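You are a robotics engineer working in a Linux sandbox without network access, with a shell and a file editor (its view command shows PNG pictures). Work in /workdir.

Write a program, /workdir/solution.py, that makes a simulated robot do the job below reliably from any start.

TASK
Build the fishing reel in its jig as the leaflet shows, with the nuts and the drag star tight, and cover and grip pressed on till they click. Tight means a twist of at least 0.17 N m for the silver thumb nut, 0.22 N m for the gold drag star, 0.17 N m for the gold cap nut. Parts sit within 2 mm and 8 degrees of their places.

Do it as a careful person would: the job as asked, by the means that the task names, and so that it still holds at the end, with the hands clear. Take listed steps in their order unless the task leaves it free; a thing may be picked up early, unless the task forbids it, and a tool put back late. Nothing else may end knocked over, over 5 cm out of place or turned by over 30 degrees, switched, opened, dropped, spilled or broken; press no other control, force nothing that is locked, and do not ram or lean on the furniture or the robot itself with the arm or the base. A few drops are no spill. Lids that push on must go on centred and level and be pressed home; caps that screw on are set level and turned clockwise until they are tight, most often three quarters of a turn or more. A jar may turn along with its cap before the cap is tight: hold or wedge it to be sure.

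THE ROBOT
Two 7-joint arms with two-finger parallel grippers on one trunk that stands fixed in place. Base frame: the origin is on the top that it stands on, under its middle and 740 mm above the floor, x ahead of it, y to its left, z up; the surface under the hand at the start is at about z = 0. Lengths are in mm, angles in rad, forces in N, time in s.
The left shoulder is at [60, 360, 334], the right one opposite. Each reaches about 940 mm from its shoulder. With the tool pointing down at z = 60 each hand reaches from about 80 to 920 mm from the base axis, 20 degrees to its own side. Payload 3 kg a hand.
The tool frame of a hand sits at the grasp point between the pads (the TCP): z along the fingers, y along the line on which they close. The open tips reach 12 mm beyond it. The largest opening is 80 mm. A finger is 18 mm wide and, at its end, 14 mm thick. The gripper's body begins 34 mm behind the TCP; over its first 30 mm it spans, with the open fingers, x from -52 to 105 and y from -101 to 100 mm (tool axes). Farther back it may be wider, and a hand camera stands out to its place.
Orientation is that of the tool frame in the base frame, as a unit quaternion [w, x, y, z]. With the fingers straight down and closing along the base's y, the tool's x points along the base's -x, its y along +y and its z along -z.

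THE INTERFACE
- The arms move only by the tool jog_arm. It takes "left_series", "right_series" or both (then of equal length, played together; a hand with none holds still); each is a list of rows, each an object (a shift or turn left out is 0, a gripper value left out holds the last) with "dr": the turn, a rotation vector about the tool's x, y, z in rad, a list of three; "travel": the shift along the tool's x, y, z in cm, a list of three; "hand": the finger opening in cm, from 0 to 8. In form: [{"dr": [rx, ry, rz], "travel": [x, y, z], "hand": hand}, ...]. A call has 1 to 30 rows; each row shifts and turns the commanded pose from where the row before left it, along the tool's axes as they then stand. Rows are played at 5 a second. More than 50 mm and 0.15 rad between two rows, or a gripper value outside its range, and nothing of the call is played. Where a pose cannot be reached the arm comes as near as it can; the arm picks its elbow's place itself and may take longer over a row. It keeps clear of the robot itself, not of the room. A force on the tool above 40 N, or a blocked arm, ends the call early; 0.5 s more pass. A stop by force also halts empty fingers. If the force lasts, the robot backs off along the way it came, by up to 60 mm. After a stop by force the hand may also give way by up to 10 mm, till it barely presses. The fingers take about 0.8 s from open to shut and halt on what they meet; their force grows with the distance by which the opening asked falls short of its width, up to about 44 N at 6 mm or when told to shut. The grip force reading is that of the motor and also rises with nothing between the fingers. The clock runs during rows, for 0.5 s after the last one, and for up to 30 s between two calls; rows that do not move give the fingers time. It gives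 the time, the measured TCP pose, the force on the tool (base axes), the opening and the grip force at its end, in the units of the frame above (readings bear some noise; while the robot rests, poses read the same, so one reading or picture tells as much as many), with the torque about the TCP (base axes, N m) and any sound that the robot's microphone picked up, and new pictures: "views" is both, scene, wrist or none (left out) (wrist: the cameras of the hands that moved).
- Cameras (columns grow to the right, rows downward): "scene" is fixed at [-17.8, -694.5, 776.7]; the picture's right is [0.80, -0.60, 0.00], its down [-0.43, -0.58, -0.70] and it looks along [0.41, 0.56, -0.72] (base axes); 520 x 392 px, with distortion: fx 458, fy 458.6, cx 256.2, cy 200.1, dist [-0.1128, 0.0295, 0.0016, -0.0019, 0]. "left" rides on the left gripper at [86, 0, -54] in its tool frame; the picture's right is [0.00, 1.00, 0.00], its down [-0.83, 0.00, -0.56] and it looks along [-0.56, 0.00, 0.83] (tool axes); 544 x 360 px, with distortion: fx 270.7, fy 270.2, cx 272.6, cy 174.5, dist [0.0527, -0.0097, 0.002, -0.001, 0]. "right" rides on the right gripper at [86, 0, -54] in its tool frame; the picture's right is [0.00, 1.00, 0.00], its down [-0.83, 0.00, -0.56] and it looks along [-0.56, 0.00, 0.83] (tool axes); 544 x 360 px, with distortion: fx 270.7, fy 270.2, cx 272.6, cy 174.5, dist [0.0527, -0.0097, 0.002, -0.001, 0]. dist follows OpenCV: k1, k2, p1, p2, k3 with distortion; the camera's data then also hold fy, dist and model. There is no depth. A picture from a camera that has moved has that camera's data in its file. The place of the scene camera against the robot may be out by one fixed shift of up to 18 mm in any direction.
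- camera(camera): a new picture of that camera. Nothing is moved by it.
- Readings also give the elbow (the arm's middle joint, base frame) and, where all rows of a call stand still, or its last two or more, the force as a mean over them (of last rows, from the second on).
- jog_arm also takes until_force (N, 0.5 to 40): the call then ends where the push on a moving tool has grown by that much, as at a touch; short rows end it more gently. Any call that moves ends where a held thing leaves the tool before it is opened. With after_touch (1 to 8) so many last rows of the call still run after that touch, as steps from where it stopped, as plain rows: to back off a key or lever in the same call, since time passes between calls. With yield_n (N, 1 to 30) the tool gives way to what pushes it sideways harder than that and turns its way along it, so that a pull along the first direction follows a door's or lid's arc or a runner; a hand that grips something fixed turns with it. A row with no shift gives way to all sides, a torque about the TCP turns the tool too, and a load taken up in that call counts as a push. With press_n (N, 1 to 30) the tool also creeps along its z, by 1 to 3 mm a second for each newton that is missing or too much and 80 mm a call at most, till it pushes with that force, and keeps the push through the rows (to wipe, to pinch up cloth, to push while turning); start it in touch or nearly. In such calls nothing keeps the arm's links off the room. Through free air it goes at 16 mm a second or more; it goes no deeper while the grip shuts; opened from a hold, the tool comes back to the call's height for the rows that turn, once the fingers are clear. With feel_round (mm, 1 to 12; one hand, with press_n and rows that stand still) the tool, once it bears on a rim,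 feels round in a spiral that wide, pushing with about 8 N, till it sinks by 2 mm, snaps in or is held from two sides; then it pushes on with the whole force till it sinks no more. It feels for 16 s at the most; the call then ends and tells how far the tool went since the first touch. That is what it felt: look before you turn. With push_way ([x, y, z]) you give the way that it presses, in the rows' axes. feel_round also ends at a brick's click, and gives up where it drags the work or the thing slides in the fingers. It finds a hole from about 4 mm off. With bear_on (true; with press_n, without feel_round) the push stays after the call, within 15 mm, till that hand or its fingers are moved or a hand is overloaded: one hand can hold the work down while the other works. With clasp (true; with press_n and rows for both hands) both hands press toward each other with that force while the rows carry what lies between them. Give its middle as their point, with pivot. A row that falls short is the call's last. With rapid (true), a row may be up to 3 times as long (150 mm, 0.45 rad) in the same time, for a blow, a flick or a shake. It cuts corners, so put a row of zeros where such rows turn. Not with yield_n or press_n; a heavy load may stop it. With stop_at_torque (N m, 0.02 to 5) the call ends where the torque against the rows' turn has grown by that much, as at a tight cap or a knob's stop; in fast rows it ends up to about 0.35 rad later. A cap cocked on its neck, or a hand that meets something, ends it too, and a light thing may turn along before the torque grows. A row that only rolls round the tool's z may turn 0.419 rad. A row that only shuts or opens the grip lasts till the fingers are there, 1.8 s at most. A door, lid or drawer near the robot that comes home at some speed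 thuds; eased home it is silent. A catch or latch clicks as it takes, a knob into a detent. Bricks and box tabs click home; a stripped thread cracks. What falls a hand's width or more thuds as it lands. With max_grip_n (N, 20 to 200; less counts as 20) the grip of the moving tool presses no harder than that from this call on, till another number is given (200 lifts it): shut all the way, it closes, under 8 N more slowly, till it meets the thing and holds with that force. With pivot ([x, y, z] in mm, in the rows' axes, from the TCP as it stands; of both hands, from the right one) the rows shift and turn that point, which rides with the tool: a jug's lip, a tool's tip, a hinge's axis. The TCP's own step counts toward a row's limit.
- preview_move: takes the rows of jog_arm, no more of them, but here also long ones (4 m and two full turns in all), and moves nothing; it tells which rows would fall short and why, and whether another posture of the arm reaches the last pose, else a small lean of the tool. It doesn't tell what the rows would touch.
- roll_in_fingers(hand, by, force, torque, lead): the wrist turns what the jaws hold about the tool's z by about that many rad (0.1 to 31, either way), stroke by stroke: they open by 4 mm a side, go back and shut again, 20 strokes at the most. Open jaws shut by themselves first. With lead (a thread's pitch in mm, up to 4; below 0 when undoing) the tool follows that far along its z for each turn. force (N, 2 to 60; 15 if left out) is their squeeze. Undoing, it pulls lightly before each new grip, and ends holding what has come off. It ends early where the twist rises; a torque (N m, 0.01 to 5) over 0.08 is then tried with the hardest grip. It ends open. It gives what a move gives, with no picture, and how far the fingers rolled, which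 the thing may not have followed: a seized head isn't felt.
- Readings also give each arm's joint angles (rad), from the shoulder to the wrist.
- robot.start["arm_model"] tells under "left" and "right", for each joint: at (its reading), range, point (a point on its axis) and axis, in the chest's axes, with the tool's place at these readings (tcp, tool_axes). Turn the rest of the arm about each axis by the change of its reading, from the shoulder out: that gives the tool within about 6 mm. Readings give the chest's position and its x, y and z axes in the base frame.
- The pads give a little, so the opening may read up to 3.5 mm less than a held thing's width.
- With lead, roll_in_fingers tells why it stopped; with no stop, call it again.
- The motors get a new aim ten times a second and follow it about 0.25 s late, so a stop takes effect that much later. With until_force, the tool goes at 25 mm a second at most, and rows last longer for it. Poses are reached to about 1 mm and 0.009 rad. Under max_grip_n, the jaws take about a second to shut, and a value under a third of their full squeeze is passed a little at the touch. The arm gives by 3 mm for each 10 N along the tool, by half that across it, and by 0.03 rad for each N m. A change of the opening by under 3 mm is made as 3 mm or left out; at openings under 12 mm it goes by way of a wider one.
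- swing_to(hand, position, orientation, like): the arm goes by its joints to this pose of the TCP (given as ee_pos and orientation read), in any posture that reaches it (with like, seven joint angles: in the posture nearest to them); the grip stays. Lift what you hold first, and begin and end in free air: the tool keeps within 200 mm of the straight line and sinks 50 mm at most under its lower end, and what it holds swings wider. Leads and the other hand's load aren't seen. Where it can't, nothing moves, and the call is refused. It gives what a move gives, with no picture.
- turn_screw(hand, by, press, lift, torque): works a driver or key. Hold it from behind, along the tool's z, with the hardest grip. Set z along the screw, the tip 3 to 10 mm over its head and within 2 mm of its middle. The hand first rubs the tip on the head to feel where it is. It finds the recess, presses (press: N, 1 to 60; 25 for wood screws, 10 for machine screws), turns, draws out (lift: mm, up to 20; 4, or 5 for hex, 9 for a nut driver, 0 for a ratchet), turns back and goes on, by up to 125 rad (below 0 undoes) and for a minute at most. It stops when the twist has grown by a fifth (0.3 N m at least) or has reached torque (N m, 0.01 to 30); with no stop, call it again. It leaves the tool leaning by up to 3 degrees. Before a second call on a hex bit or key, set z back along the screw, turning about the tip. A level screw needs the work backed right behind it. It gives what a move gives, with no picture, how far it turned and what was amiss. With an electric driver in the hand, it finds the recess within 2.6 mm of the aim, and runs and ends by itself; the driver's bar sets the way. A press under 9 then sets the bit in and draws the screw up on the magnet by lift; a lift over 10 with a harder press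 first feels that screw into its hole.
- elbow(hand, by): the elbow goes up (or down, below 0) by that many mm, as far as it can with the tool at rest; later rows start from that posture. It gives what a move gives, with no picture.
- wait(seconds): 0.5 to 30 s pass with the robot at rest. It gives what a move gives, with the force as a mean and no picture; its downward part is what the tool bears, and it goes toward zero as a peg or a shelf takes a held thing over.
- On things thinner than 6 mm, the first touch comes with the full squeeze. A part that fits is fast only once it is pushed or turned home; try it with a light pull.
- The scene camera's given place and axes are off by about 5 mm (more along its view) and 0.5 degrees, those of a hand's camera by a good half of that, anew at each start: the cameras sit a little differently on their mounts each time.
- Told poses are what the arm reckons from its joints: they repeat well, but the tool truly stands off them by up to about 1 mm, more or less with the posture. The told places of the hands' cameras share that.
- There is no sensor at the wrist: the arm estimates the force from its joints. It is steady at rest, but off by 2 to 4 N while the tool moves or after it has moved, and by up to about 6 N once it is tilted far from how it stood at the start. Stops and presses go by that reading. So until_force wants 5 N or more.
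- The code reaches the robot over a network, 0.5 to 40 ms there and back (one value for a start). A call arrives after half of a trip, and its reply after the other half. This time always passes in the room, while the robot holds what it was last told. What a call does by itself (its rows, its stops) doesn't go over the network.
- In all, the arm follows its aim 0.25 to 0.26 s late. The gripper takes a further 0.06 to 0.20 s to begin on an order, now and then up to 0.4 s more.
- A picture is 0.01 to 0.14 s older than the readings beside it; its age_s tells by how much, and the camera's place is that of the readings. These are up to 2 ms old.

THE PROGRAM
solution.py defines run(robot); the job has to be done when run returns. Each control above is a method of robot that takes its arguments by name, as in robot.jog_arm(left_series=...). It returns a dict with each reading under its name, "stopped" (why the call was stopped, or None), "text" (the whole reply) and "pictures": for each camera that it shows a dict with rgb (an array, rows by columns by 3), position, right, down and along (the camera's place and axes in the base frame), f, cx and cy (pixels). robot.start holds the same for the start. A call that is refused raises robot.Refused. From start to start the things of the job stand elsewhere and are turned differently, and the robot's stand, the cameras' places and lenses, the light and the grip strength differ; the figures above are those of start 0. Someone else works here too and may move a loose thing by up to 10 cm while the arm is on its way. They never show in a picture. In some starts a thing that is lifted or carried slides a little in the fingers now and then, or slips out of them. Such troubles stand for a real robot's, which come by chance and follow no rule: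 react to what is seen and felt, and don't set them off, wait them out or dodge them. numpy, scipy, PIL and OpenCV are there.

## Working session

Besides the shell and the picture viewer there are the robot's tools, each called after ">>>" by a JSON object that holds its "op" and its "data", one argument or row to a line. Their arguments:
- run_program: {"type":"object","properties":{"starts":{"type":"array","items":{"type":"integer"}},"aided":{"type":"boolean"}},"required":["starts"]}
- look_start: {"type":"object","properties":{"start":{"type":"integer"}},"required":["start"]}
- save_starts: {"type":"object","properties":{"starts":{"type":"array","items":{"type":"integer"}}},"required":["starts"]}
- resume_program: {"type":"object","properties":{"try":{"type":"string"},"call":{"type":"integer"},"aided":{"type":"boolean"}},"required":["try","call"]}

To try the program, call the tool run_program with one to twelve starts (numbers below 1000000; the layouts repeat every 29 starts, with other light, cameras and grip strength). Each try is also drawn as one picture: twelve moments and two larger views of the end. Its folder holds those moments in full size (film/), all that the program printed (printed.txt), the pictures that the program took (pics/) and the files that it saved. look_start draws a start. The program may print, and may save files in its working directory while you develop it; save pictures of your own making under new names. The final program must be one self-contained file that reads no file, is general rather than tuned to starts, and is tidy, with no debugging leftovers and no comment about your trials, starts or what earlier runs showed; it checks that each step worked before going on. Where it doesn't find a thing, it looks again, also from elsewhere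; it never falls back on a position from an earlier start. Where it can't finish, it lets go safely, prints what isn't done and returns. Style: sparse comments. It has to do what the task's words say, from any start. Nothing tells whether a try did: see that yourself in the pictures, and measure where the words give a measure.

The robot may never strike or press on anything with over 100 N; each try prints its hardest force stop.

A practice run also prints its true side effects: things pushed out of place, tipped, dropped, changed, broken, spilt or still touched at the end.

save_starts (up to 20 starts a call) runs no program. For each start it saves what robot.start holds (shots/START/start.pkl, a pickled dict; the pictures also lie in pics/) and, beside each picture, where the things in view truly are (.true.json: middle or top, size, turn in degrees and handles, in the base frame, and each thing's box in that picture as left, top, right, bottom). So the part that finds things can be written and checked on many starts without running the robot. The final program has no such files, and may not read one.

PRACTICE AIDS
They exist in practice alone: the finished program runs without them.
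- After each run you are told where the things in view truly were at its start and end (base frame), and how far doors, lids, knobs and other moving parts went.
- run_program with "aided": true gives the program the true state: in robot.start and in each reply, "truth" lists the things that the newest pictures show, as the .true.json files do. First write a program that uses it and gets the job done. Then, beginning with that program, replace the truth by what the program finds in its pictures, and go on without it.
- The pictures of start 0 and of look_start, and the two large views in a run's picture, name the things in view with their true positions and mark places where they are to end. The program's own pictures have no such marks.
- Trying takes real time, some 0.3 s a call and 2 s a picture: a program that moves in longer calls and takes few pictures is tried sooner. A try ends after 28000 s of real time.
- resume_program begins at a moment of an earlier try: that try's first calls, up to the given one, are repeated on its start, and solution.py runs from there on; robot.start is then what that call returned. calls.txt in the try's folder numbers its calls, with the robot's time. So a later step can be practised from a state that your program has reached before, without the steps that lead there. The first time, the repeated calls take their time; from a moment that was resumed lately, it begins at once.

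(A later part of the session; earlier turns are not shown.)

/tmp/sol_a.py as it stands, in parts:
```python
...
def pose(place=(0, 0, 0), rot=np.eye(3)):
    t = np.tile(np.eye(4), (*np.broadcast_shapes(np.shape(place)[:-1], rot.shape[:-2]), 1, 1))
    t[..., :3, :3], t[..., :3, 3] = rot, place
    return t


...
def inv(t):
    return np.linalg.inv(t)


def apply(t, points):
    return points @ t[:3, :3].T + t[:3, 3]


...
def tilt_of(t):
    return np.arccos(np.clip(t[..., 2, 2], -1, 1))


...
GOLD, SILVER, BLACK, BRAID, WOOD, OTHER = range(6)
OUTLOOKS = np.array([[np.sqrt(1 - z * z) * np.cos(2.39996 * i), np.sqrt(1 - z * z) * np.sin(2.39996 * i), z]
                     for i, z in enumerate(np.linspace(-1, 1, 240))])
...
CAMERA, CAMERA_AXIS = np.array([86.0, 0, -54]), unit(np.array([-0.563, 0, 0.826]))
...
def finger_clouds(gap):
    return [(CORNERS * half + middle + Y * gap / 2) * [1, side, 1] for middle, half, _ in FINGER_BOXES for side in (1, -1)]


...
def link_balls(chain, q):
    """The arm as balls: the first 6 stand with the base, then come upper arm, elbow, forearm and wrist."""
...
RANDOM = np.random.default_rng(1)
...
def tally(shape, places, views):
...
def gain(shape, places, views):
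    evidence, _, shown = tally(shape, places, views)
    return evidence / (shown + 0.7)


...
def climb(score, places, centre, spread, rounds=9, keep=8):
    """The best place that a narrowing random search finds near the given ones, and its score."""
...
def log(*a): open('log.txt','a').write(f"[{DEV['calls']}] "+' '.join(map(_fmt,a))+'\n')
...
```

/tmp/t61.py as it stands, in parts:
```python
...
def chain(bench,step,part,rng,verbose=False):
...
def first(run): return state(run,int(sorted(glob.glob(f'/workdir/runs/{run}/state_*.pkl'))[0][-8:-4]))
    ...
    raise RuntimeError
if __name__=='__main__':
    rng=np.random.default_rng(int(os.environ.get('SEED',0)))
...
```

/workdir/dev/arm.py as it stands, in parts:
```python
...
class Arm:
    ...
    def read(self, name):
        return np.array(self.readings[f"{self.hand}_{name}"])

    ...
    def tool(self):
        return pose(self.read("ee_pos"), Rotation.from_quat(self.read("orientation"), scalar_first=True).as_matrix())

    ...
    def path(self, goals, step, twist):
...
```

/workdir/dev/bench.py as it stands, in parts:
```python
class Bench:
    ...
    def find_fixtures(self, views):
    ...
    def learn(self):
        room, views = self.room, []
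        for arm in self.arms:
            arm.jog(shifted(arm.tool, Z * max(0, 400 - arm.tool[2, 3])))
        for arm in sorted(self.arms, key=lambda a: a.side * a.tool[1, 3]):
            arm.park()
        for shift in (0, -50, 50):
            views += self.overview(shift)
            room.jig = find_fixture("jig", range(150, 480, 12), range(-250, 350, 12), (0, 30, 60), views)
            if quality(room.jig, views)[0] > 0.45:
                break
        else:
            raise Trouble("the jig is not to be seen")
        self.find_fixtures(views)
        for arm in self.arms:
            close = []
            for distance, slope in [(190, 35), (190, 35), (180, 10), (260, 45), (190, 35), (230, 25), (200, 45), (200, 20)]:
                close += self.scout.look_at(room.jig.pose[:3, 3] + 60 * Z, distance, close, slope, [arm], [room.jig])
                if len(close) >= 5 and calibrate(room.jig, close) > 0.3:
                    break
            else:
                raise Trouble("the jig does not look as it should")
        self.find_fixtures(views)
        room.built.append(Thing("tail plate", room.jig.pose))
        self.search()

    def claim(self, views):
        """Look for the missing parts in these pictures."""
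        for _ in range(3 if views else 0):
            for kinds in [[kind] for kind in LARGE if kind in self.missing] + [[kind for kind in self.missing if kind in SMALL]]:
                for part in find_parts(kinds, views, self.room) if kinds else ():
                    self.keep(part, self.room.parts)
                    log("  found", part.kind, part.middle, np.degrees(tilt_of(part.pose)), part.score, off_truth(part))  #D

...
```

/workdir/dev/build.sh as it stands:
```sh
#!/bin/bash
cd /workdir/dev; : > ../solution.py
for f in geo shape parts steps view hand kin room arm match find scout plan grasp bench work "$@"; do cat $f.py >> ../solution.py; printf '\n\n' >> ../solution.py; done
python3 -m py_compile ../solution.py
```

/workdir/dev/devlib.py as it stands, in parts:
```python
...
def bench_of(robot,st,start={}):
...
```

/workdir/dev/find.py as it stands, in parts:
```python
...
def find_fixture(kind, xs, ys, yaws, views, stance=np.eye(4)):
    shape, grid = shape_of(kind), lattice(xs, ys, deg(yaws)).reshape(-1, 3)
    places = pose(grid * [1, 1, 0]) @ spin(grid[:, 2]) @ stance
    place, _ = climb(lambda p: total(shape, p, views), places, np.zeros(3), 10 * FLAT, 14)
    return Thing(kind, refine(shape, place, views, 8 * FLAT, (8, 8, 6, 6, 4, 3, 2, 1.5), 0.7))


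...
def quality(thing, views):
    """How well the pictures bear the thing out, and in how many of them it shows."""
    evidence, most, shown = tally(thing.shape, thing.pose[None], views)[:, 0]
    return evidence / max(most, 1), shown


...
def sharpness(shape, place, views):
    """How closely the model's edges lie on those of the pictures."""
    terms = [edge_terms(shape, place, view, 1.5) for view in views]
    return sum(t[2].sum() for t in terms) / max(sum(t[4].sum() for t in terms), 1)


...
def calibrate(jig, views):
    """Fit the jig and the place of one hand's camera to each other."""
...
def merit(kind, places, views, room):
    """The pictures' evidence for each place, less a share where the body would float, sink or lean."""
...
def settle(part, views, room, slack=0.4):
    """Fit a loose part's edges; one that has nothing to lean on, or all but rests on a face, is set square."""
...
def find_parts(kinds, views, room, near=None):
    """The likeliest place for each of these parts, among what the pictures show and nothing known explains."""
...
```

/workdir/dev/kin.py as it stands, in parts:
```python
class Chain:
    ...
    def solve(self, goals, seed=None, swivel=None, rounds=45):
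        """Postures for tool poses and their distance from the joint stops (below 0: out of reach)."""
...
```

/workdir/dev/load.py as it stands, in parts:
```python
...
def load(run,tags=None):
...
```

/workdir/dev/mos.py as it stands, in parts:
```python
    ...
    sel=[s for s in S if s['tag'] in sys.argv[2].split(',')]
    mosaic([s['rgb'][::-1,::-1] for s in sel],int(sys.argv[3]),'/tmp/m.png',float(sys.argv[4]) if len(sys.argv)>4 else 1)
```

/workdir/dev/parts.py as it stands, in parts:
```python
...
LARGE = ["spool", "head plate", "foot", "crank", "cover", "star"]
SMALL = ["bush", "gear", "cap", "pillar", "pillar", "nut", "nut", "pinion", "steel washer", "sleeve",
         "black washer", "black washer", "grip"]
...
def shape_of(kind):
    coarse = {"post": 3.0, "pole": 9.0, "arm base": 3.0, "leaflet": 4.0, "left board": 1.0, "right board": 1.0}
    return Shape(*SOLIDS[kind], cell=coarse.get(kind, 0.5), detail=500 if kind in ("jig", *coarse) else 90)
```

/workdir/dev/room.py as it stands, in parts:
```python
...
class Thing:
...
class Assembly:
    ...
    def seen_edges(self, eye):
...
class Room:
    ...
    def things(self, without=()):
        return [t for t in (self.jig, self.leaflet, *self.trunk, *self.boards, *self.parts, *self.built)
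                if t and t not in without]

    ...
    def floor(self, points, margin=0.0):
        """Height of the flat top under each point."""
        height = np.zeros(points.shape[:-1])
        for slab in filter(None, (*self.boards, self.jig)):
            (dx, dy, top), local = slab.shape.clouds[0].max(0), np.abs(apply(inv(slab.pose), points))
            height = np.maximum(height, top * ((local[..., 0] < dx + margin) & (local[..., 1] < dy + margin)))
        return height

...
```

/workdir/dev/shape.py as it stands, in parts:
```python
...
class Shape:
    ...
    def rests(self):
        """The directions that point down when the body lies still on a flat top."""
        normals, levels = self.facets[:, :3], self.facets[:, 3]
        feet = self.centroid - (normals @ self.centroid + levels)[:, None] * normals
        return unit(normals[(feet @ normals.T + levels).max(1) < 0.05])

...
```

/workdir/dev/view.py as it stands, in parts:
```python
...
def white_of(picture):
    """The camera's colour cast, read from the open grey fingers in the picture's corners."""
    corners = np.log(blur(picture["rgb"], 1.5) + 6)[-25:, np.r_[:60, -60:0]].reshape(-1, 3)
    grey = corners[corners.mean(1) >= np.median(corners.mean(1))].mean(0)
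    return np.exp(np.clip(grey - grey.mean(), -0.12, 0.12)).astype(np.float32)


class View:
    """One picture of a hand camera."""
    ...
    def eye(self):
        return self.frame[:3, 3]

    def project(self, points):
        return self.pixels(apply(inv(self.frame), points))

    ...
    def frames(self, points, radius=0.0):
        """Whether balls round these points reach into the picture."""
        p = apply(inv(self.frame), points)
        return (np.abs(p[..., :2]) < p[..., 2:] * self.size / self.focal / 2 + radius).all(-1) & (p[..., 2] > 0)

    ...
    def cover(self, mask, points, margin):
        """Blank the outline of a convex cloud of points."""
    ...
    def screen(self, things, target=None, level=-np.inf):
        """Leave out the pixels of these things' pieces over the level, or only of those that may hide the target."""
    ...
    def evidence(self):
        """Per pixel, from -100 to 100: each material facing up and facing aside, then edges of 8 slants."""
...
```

```bash
cd /workdir/dev; ./build.sh devlib devrun; cat > /tmp/rp.py <<'E'
# rebuild the room from the pictures of an unaided run
src=open('/tmp/t61.py').read().split("if __name__")[0]; exec(src)
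camT=pose(CAMERA,np.c_[Y,np.cross(CAMERA_AXIS,Y),CAMERA_AXIS])
class Rec:
    def __init__(s,run):
        s.run=run; F=sorted([f for f in glob.glob(f'/workdir/runs/{run}/pics/*.png') if not os.path.basename(f).startswith('000')],key=lambda f:int(os.path.basename(f).split('_')[0]))
        s.L=[l.split() for l in open(f'/workdir/runs/{run}/calls.txt')]; s.C=[int(l[0]) for l in s.L if l[3]=='camera']; s.P=dict(zip(s.C,F))
        s.M={h:np.eye(4) for h in('left','right')}; s.W={h:white_of(s.pic(f'/workdir/runs/{run}/pics/000_{h}.png')) for h in s.M}
        st=first('037_start58'); s.bench=bench_of(object(),st); room=s.room=s.bench.room; room.parts=[]; s.bench.missing=LARGE+SMALL; f=f'/tmp/rp_{run}.pkl'
        if not os.path.exists(f):
            ov=[s.view(n) for n in s.C[:4]]
            room.jig=find_fixture("jig", range(150, 480, 12), range(-250, 350, 12), (0, 30, 60), ov)
            for k in (4,9): print(calibrate(room.jig,[s.view(n) for n in s.C[k:k+5]]))
            s.bench.find_fixtures(ov)
            pickle.dump((room.jig.pose,s.M,[b.pose for b in room.boards],room.leaflet.pose,room.mat),open(f,'wb'))
        room.jig.pose,MM,B,room.leaflet.pose,room.mat=pickle.load(open(f,'rb'))
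        for b,p in zip(room.boards,B): b.pose=p
        for h in MM: s.M[h][:]=MM[h]
        room.built=[Thing('tail plate',room.jig.pose)]
    def pic(s,f):
        j=json.load(open(f[:-3]+'json')); j['rgb']=cv2.imread(f)[...,::-1].copy(); return j
    def view(s,n,gap=80):
        f=s.P[n]; h='left' if 'left' in f else 'right'; p=s.pic(f); v=View(p,h,None,gap,s.M[h],s.W[h]); v.tool=v.told@inv(camT); v.s=p; v.n=n; v.rec=dict(notes=[])
        clouds=[apply(v.tool,c) for c in finger_clouds(gap)]; arm=s.bench.arms[h=='right']
        for a,q,count in ((arm,arm.chain.solve(v.tool[None],swivel=0.)[0],13),(arm.other,arm.other.home,19)):
            _,balls,radii=link_balls(a.chain,q); clouds+=[ball+radius*OUTLOOKS[::5] for ball,radius in zip(balls[0,1:count],radii[1:])]
        for c in clouds: v.cover(v.bare,c,3)
        return v
def draw(v,things,sc=1,col=(255,0,255)):
    im=cv2.resize(v.rgb,None,fx=sc,fy=sc,interpolation=cv2.INTER_CUBIC)
    for t in things:
        i=t.shape.seen_edges(apply(inv(t.pose),v.eye))[0]; P=apply(t.pose,t.shape.point[i]); P=P[apply(inv(v.frame),P)[:,2]>5]
        for x,y in np.round((v.project(P)+.5)*sc-.5).astype(int):
            if 0<=x<im.shape[1] and 0<=y<im.shape[0]: im[y,x]=col
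    return im
def crop(v,things,at,r=70,sc=3):
    x,y=np.clip(v.project(np.array(at,float)),r,v.size-r).astype(int); im=np.ascontiguousarray(draw(v,things,sc)[(y-r)*sc:(y+r)*sc,(x-r)*sc:(x+r)*sc]); cv2.putText(im,str(v.n),(4,16),0,.6,(255,255,0),1); return im
def mosaic(ims,c=4):
    ims=list(ims); ims+=[0*ims[0]]*(-len(ims)%c); cv2.imwrite('/tmp/m.png',np.vstack([np.hstack(ims[i:i+c]) for i in range(0,len(ims),c)])[...,::-1])
E
cat > /tmp/t126.py <<'E'
exec(open('/tmp/rp.py').read())
R=Rec('040_start26'); room=R.room; print(room.jig.pose[:3,3],room.mat,[b.pose[:3,3] for b in room.boards]); foot=np.array([272,460,25.])
for n in R.C[:125]:
    p=R.pic(R.P[n]); e,a=np.array(p['position']),np.array(p['along']); print(n,R.P[n][-8:-4],(e-a*e[2]/a[2]).round()[:2],e[2],end=' | ')
E
python3 /tmp/t126.py
```

```text
0.4052612511966154
0.32245526061079793
[284.83  50.19  -0.  ] [[   0.   -549.81]
 [ 695.83  647.19]] [array([362.18, 304.73,   0.  ]), array([ 356.02, -215.99,    0.  ])]
6 left [310. 231.] 472.0 | 8 left [428. 300.] 472.2 | 11 ight [ 309. -232.] 472.9 | 13 ight [ 430. -303.] 472.7 | 17 left [321.  71.] 215.3 | 19 left [243.  49.] 214.7 | 21 left [286.  23.] 224.3 | 23 left [242. 124.] 208.7 | 25 left [251. -10.] 184.6 | 30 ight [306.  83.] 215.5 | 32 ight [319.  29.] 215.2 | 34 ight [259.  50.] 224.4 | 37 ight [243. 124.] 209.5 | 39 ight [251. -10.] 184.9 | 41 ight [ 461. -131.] 309.8 | 43 ight [ 375. -300.] 309.1 | 45 ight [ 544. -300.] 287.9 | 47 ight [ 289. -469.] 310.1 | 49 ight [ 288. -555.] 309.4 | 51 ight [ 374. -469.] 309.2 | 54 ight [ 290. -131.] 309.0 | 58 left [375. 385.] 309.0 | 60 left [544. 385.] 286.9 | 62 left [545. 215.] 287.7 | 64 left [375. 300.] 309.3 | 66 left [290. 130.] 308.7 | 68 left [291. 129.] 309.5 | 71 left [290. 556.] 308.8 | 74 left [206.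 384.] 308.9 | 76 left [289. 554.] 287.3 | 78 left [374. 554.] 287.4 | 81 left [120.  45.] 308.9 | 83 left [119. -40.] 309.5 | 85 left [205. -40.] 309.9 | 87 left [289. -40.] 309.5 | 91 left [460. 384.] 287.1 | 95 ight [ 412. -425.] 309.7 | 97 ight [ 584. -341.] 287.6 | 99 ight [ 330. -256.] 310.0 | 101 ight [161. -85.] 309.2 | 103 ight [328. -85.] 310.2 | 105 ight [243. -85.] 310.0 | 108 ight [ 330. -509.] 310.1 | 110 ight [ 245. -595.] 309.9 | 112 ight [ 159. -596.] 309.9 | 115 ight [ 500. -339.] 287.3 | 119 left [414. 340.] 308.9 | 121 left [414. 424.] 309.0 | 123 left [331. 423.] 309.1 | 125 left [245. 423.] 309.5 | 127 left [161. 509.] 309.1 | 129 left [414. 510.] 309.5 | 131 left [500. 511.] 309.3 | 134 left [415. 256.] 309.6 | 137 left [159.  84.] 309.8 | 139 left [159.  -0.] 309.1 | 141 left [331.   0.] 309.2 | 143 left [330.  85.] 309.2 | 146 left [426. 103.] 135.7 | 150 left [417. 102.] 169.4 | 154 left [411. 185.] 117.3 | 157 left [417. 103.] 106.8 | 161 left [445.  73.] 61.7 | 167 left [182. -25.] 163.9 | 171 left [241.  50.] 154.1 | 173 left [294.  51.] 97.0 | 179 left [251.  50.] 157.4 | 182 left [296.  50.] 178.0 | 186 left [291. 497.] 174.9 | 188 left [367. 492.] 256.9 | 190 left [337. 531.] 214.1 | 193 left [413. 405.] 212.9 | 195 left [359. 483.] 202.4 | 199 left [345. 496.] 157.5 | 204 left [396. 124.] 297.4 | 206 left [317.  50.] 286.7 | 208 left [289.  49.] 206.2 | 213 left [338.  49.] 198.9 | 215 left [261.   6.] 200.5 | 218 left [241. 441.] 148.4 | 220 left [273. 460.] 233.8 | 225 ight [254. 490.] 149.1 | 227 ight [269. 465.] 258.0 | 229 ight [273. 459.] 309.0 | 234 left [265. 456.] 258.6 | 238 ight [ 374. -301.] 310.1 | 240 ight [ 543. -300.] 287.7 | 242 ight [ 290. -471.] 309.4 | 244 ight [ 288. -554.] 309.8 | 246 ight [ 374. -470.] 309.4 | 249 ight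 [ 289. -129.] 310.1 | 251 ight [ 459. -131.] 309.2 | 255 left [375. 385.] 309.1 | 257 left [544. 385.] 287.5 | 259 left [544. 215.] 287.7 | 261 left [374. 300.] 309.6 | 263 left [289. 131.] 309.3 | 265 left [290. 130.] 309.2 | 268 left [290. 554.] 309.5 | 271 left [206. 385.] 309.4 | 273 left [289. 554.] 286.9 | 275 left [375. 555.] 287.2 | 278 left [120.  45.] 309.7 | 280 left [119. -39.] 309.5 | 282 left [205. -39.] 308.6 | 284 left [290. -40.] 308.8 | 288 left [461. 385.] 287.7 | 292 ight [ 413. -424.] 310.0 | 294 ight [ 584. -340.] 287.9 | 296 ight [ 330. -256.] 309.7 | 298 ight [158. -85.] 310.0 | 300 ight [328. -86.] 310.0 | 302 ight [244. -85.] 309.6 | 305 ight [ 329. -510.] 310.1 | 307 ight [ 244. -594.] 310.1 | 309 ight [ 159. -595.] 309.2 | 312 ight [ 501. -340.] 287.8 | 316 left [415. 339.] 308.5 | 318 left [414. 425.] 308.9 | 320 left [329. 424.] 309.6 | 322 left [245. 424.] 308.9 | 324 left [161. 510.] 309.1 | 326 left [414. 510.] 309.9 | 328 left [500. 511.] 309.5 | 330 left [415. 256.] 308.9 | 
```

```bash
cd /workdir/dev; cat > /tmp/t127.py <<'E'
exec(open('/tmp/rp.py').read())
R=Rec('040_start26'); room=R.room; foot=np.array([272,460,25.]); bench=R.bench
open('log.txt','w')
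if not os.path.exists('/tmp/p26.pkl'):
    bench.claim([R.view(n) for n in R.C if 40<n<92]); log('missing',bench.missing)
    bench.claim([R.view(n) for n in R.C if 92<n<144]); log('missing',bench.missing)
    pickle.dump([(p.kind,p.pose) for p in room.parts],open('/tmp/p26.pkl','wb'))
print(open('log.txt').read())
room.parts=[Thing(k,p) for k,p in pickle.load(open('/tmp/p26.pkl','rb')) if k not in('foot','bush','spool')]
cv=convincing
def convincing(p,vs):
    print('  cand',p.kind,p.middle,np.degrees(tilt_of(p.pose)).round(),np.array(quality(p,vs)),[round(quality(p,[v])[0],2) for v in vs],round(sharpness(p.shape,p.pose,vs),2),round(p.score,1)); last.append(p); return cv(p,vs)
ims=[]
for ns in ([218,220,225],[227,229,234]):
    vs=[R.view(n) for n in ns]; last=[]
    print(find_parts(['foot'],vs,room,foot))
    ims+=[crop(v,[],foot,100,2) for v in vs]+[crop(vs[0],[max(last,key=lambda p:p.score)],foot,100,2)]
mosaic(ims)
E
python3 /tmp/t127.py
```

```text
[0]   found spool (356.45 498.30 47.08) 8.64 3195.33 -
[0]   found head plate (389.54 310.40 47.07) 0.00 3036.60 -
[0]   found crank (284.51 -369.57 27.02) 12.80 954.23 -
[0]   found cover (559.89 -215.81 12.40) 0.00 855.90 -
[0]   found star (257.23 -89.25 17.34) 0.00 792.34 -
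[0]   found bush (419.04 102.01 8.10) 0.00 261.13 -
[0]   found gear (417.24 -123.26 15.08) 0.00 551.08 -
[0]   found cap (154.31 -207.73 7.10) 0.00 416.17 -
[0]   found pillar (290.53 246.17 42.00) 0.00 1092.48 -
[0]   found pillar (291.29 301.20 42.00) 0.00 1081.30 -
[0]   found nut (348.33 417.91 17.06) 0.00 421.55 -
[0]   found nut (232.63 268.67 6.95) 0.00 280.01 -
[0]   found pinion (382.88 109.35 6.05) 0.00 88.68 -
[0]   found steel washer (350.38 -160.43 19.54) 0.00 1399.48 -
[0]   found sleeve (211.52 -181.24 8.59) 0.00 441.50 -
[0]   found black washer (350.30 -90.29 19.24) 0.00 1212.47 -
[0]   found black washer (350.22 -230.48 19.20) 0.00 1187.44 -
[0]   found grip (407.81 -339.91 25.90) 0.00 319.90 -
[0] missing (foot)
[0] missing (foot)

[]Traceback (most recent call last):
  File "/tmp/t127.py", line 17, in <module>
    ims+=[crop(v,[],foot,100,2) for v in vs]+[crop(vs[0],[max(last,key=lambda p:p.score)],foot,100,2)]
                                                          ~~~^^^^^^^^^^^^^^^^^^^^^^^^^^^
ValueError: max() iterable argument is empty
```

View /tmp/m.png

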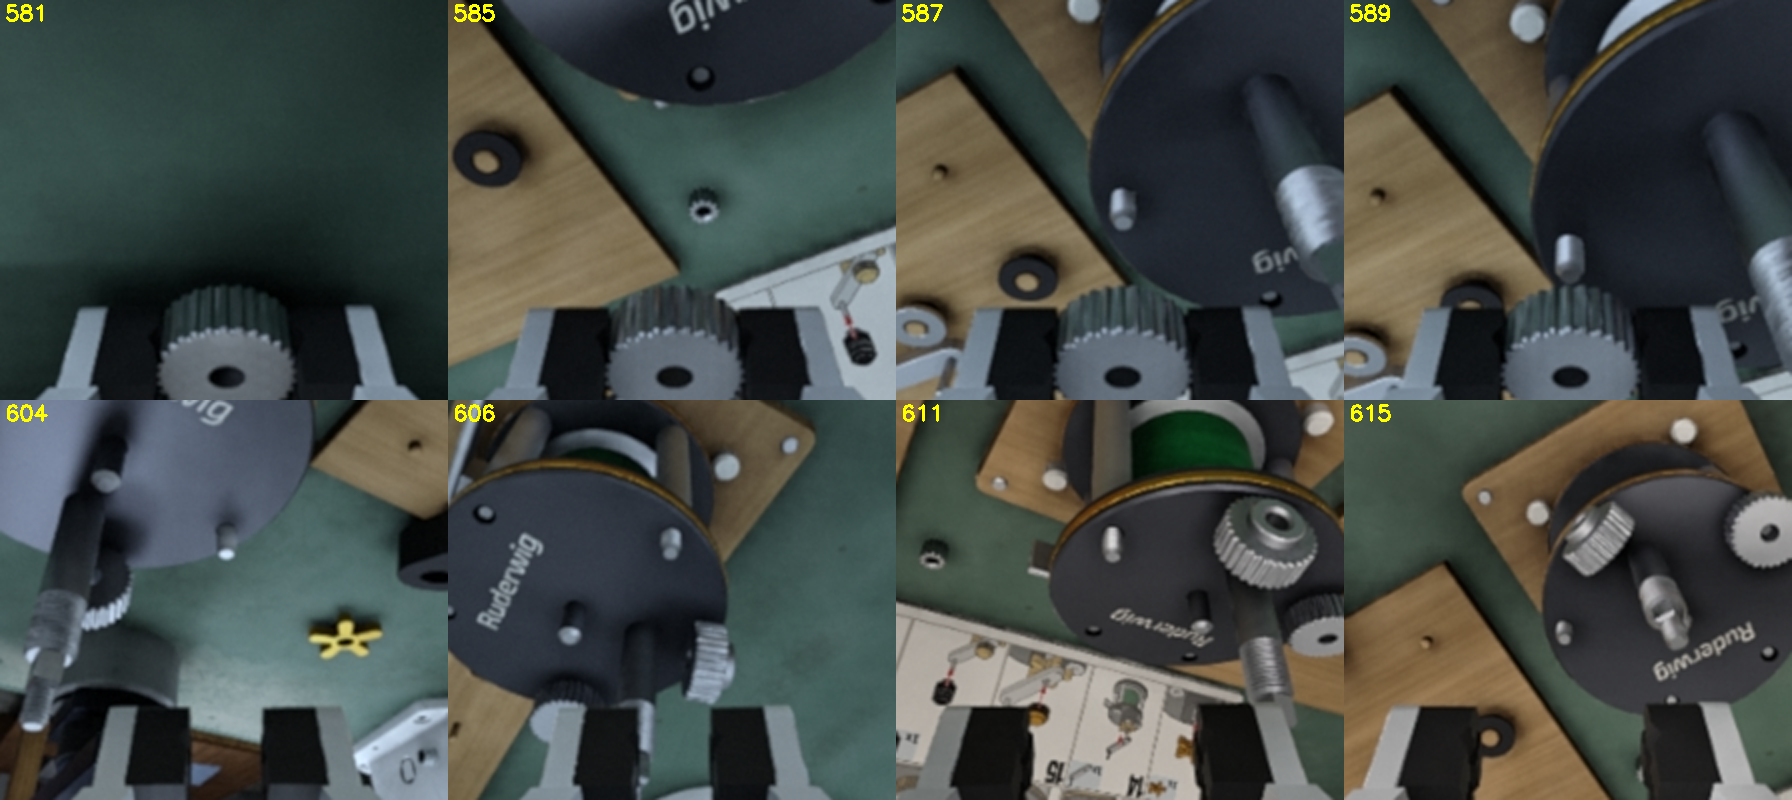

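```bash
cd /workdir/dev; cat > /tmp/t128.py <<'E'
exec(open('/tmp/rp.py').read())
R=Rec('040_start26'); room=R.room; foot=np.array([272,460,25.]); print(R.W)
vs=[R.view(n) for n in (218,220,225,227,125)]
ims=[crop(v,[],foot,90,2) for v in vs]
for k in (2*SILVER,2*OTHER+1):
  for v in vs:
    rgb=v.rgb; v.rgb=np.dstack([(v.evidence[...,k].astype(int)+100)*1.27]*3).astype(np.uint8); ims.append(crop(v,[],foot,90,2)); v.rgb=rgb
mosaic(ims,5)
E
python3 /tmp/t128.py
```

```text
{'left': array([0.99, 1.01, 0.99], dtype=float32), 'right': array([0.99, 1.01, 1.  ], dtype=float32)}
```

View /tmp/m.png

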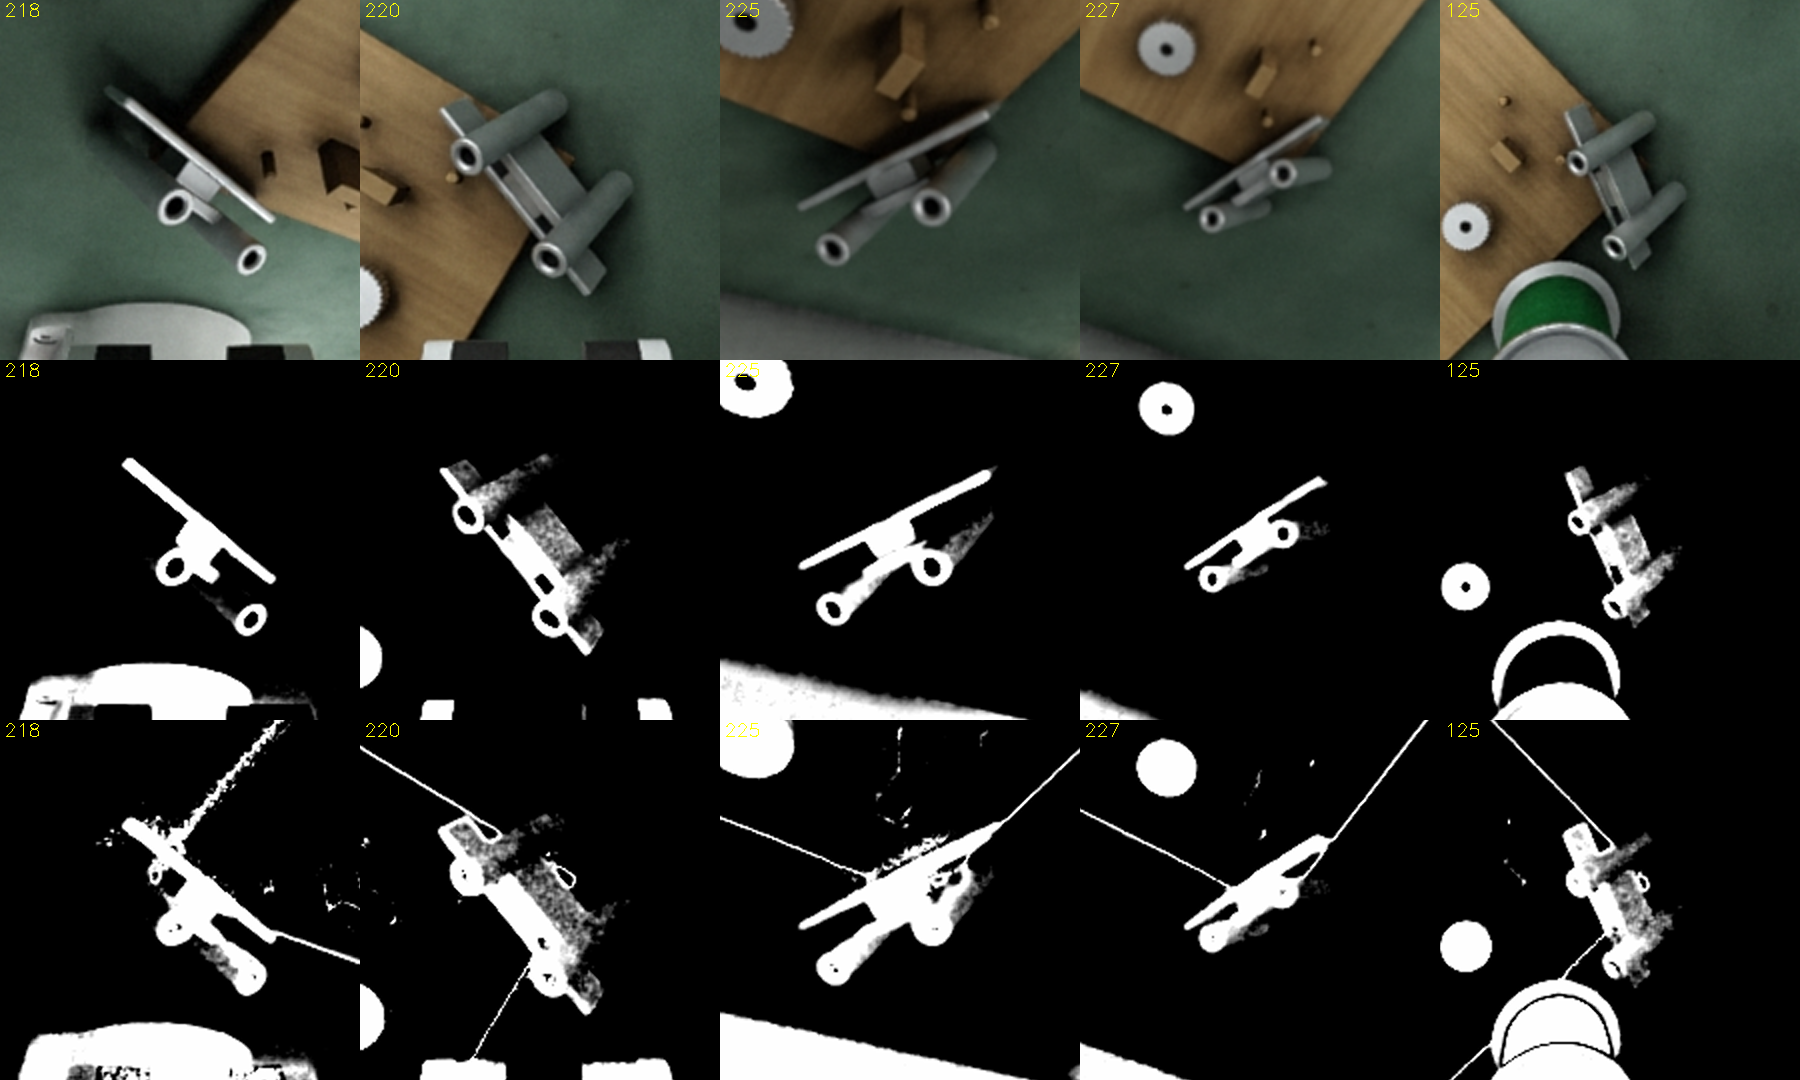

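```bash
cd /workdir/dev; cat > /tmp/t129.py <<'E'
exec(open('/tmp/rp.py').read())
R=Rec('040_start26'); room=R.room; foot=np.array([272,460,25.]); sh=shape_of('foot')
room.parts=[Thing(k,p) for k,p in pickle.load(open('/tmp/p26.pkl','rb')) if k not in('foot','bush','spool')]
vs=[R.view(n) for n in (218,220,225)]
for v in vs: v.screen(room.things())
print(sh.rests.round(2))
P=pose(foot+RANDOM.normal(size=(20000,3))*3,Rotation.random(20000).as_matrix())@pose(-sh.middle)
g=gain(sh,P,vs); print(np.sort(g)[-10:])
p,s=climb(lambda p:gain(sh,p,vs),P,sh.middle,np.repeat([4,0.2],3),14); t=settle(Thing('foot',p),vs,room)
print(s,t.middle,-t.pose[2,:3],quality(t,vs),sharpness(sh,t.pose,vs),merit('foot',t.pose[None],vs,room),tally(sh,t.pose[None],vs).ravel())
c=apply(t.pose,sh.corners); print('gap',(c[:,2]-room.floor(c,-3)).min())
pickle.dump(t.pose,open('/tmp/foot26.pkl','wb'))
for a,b in((226,235),(40,92),(92,144),(236,290)):
    ws=[R.view(n) for n in R.C if a<n<b]
    for v in ws: v.screen(room.things())
    ws=[v for v in ws if v.frames(foot,40)]
    print(a,quality(t,ws),sharpness(sh,t.pose,ws),merit('foot',t.pose[None],ws,room),[(v.n,round(quality(t,[v])[0],2)) for v in ws])
mosaic([crop(v,[t],foot,90,3) for v in vs],3)
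E
python3 /tmp/t129.py; grep -n "def sketch" -A28 shape.py
```

```text
[[-1.   0.  -0. ]
 [ 0.  -0.8 -0.6]
 [-0.  -0.8  0.6]
 [ 0.   0.  -1. ]
 [-0.   0.   1. ]
 [ 0.   0.8 -0.6]
 [-0.   0.8  0.6]
 [ 1.   0.   0. ]]
[248.02 272.47 275.22 297.66 343.45 360.71 368.86 439.15 449.16 637.26]
1076.6777409733952 [271.5  459.7   25.35] [ 0.63 -0.   -0.78] (0.4575895016455072, 3.0) 0.30381052436079553 [610.85] [3843.31 8399.03    3.  ]
gap -0.04372591701010009
226 (0.4371381437024309, 3.0) 0.29708036151724 [616.44] [(227, 0.61), (229, 0.37), (234, 0.37)]
40 (0.36563016645139923, 6.171838467940688) 0.31956296057090416 [512.09] [(58, 0.33), (64, 0.7), (68, -0.18), (71, 0.43), (74, 0.5), (76, 0.11), (78, 0.22), (91, 0.58)]
92 (0.40103524721666217, 6.112665235996246) 0.28276695045397654 [606.43] [(119, 0.37), (121, 0.46), (123, 0.21), (125, 0.3), (127, 0.68), (129, 0.24), (131, 0.45), (134, 0.78), (143, 0.0)]
236 (0.27481184102117107, 6.192985920235515) 0.27879492475763085 [249.68] [(255, 0.27), (261, 0.62), (265, 0.0), (268, 0.35), (271, 0.38), (273, 0.13), (275, 0.2), (288, 0.22)]
154:    def sketch(self, outlook):
155-        """A few skin and edge points as seen from one of the outlooks: point, normal or tangent, material, weight."""
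156-        if outlook not in self.sketches:
157-            eye, rows = self.middle + (250 + self.radius) * OUTLOOKS[outlook], []
158-            skin, area = self.seen_skin(eye)
159-            edges, outline = self.seen_edges(eye)
160-            length = self.length[edges] * np.linalg.norm(np.cross(self.tangent[edges], OUTLOOKS[outlook]), axis=1)
161-            for table, weight in ((np.c_[self.skin, self.skin_normal, self.skin_material][skin], area),
162-                                  (np.c_[self.point, self.tangent, self.length][edges], length * 3 * self.cell * (1 + outline))):
163-                picks = np.searchsorted(np.cumsum(weight), (np.arange(self.detail) + 0.5) / self.detail * weight.sum())
164-                rows.append(np.c_[table[picks], np.full(self.detail, weight.sum() / self.detail)])
165-            self.sketches[outlook] = np.vstack(rows).astype(np.float32)
166-        return self.sketches[outlook]
```

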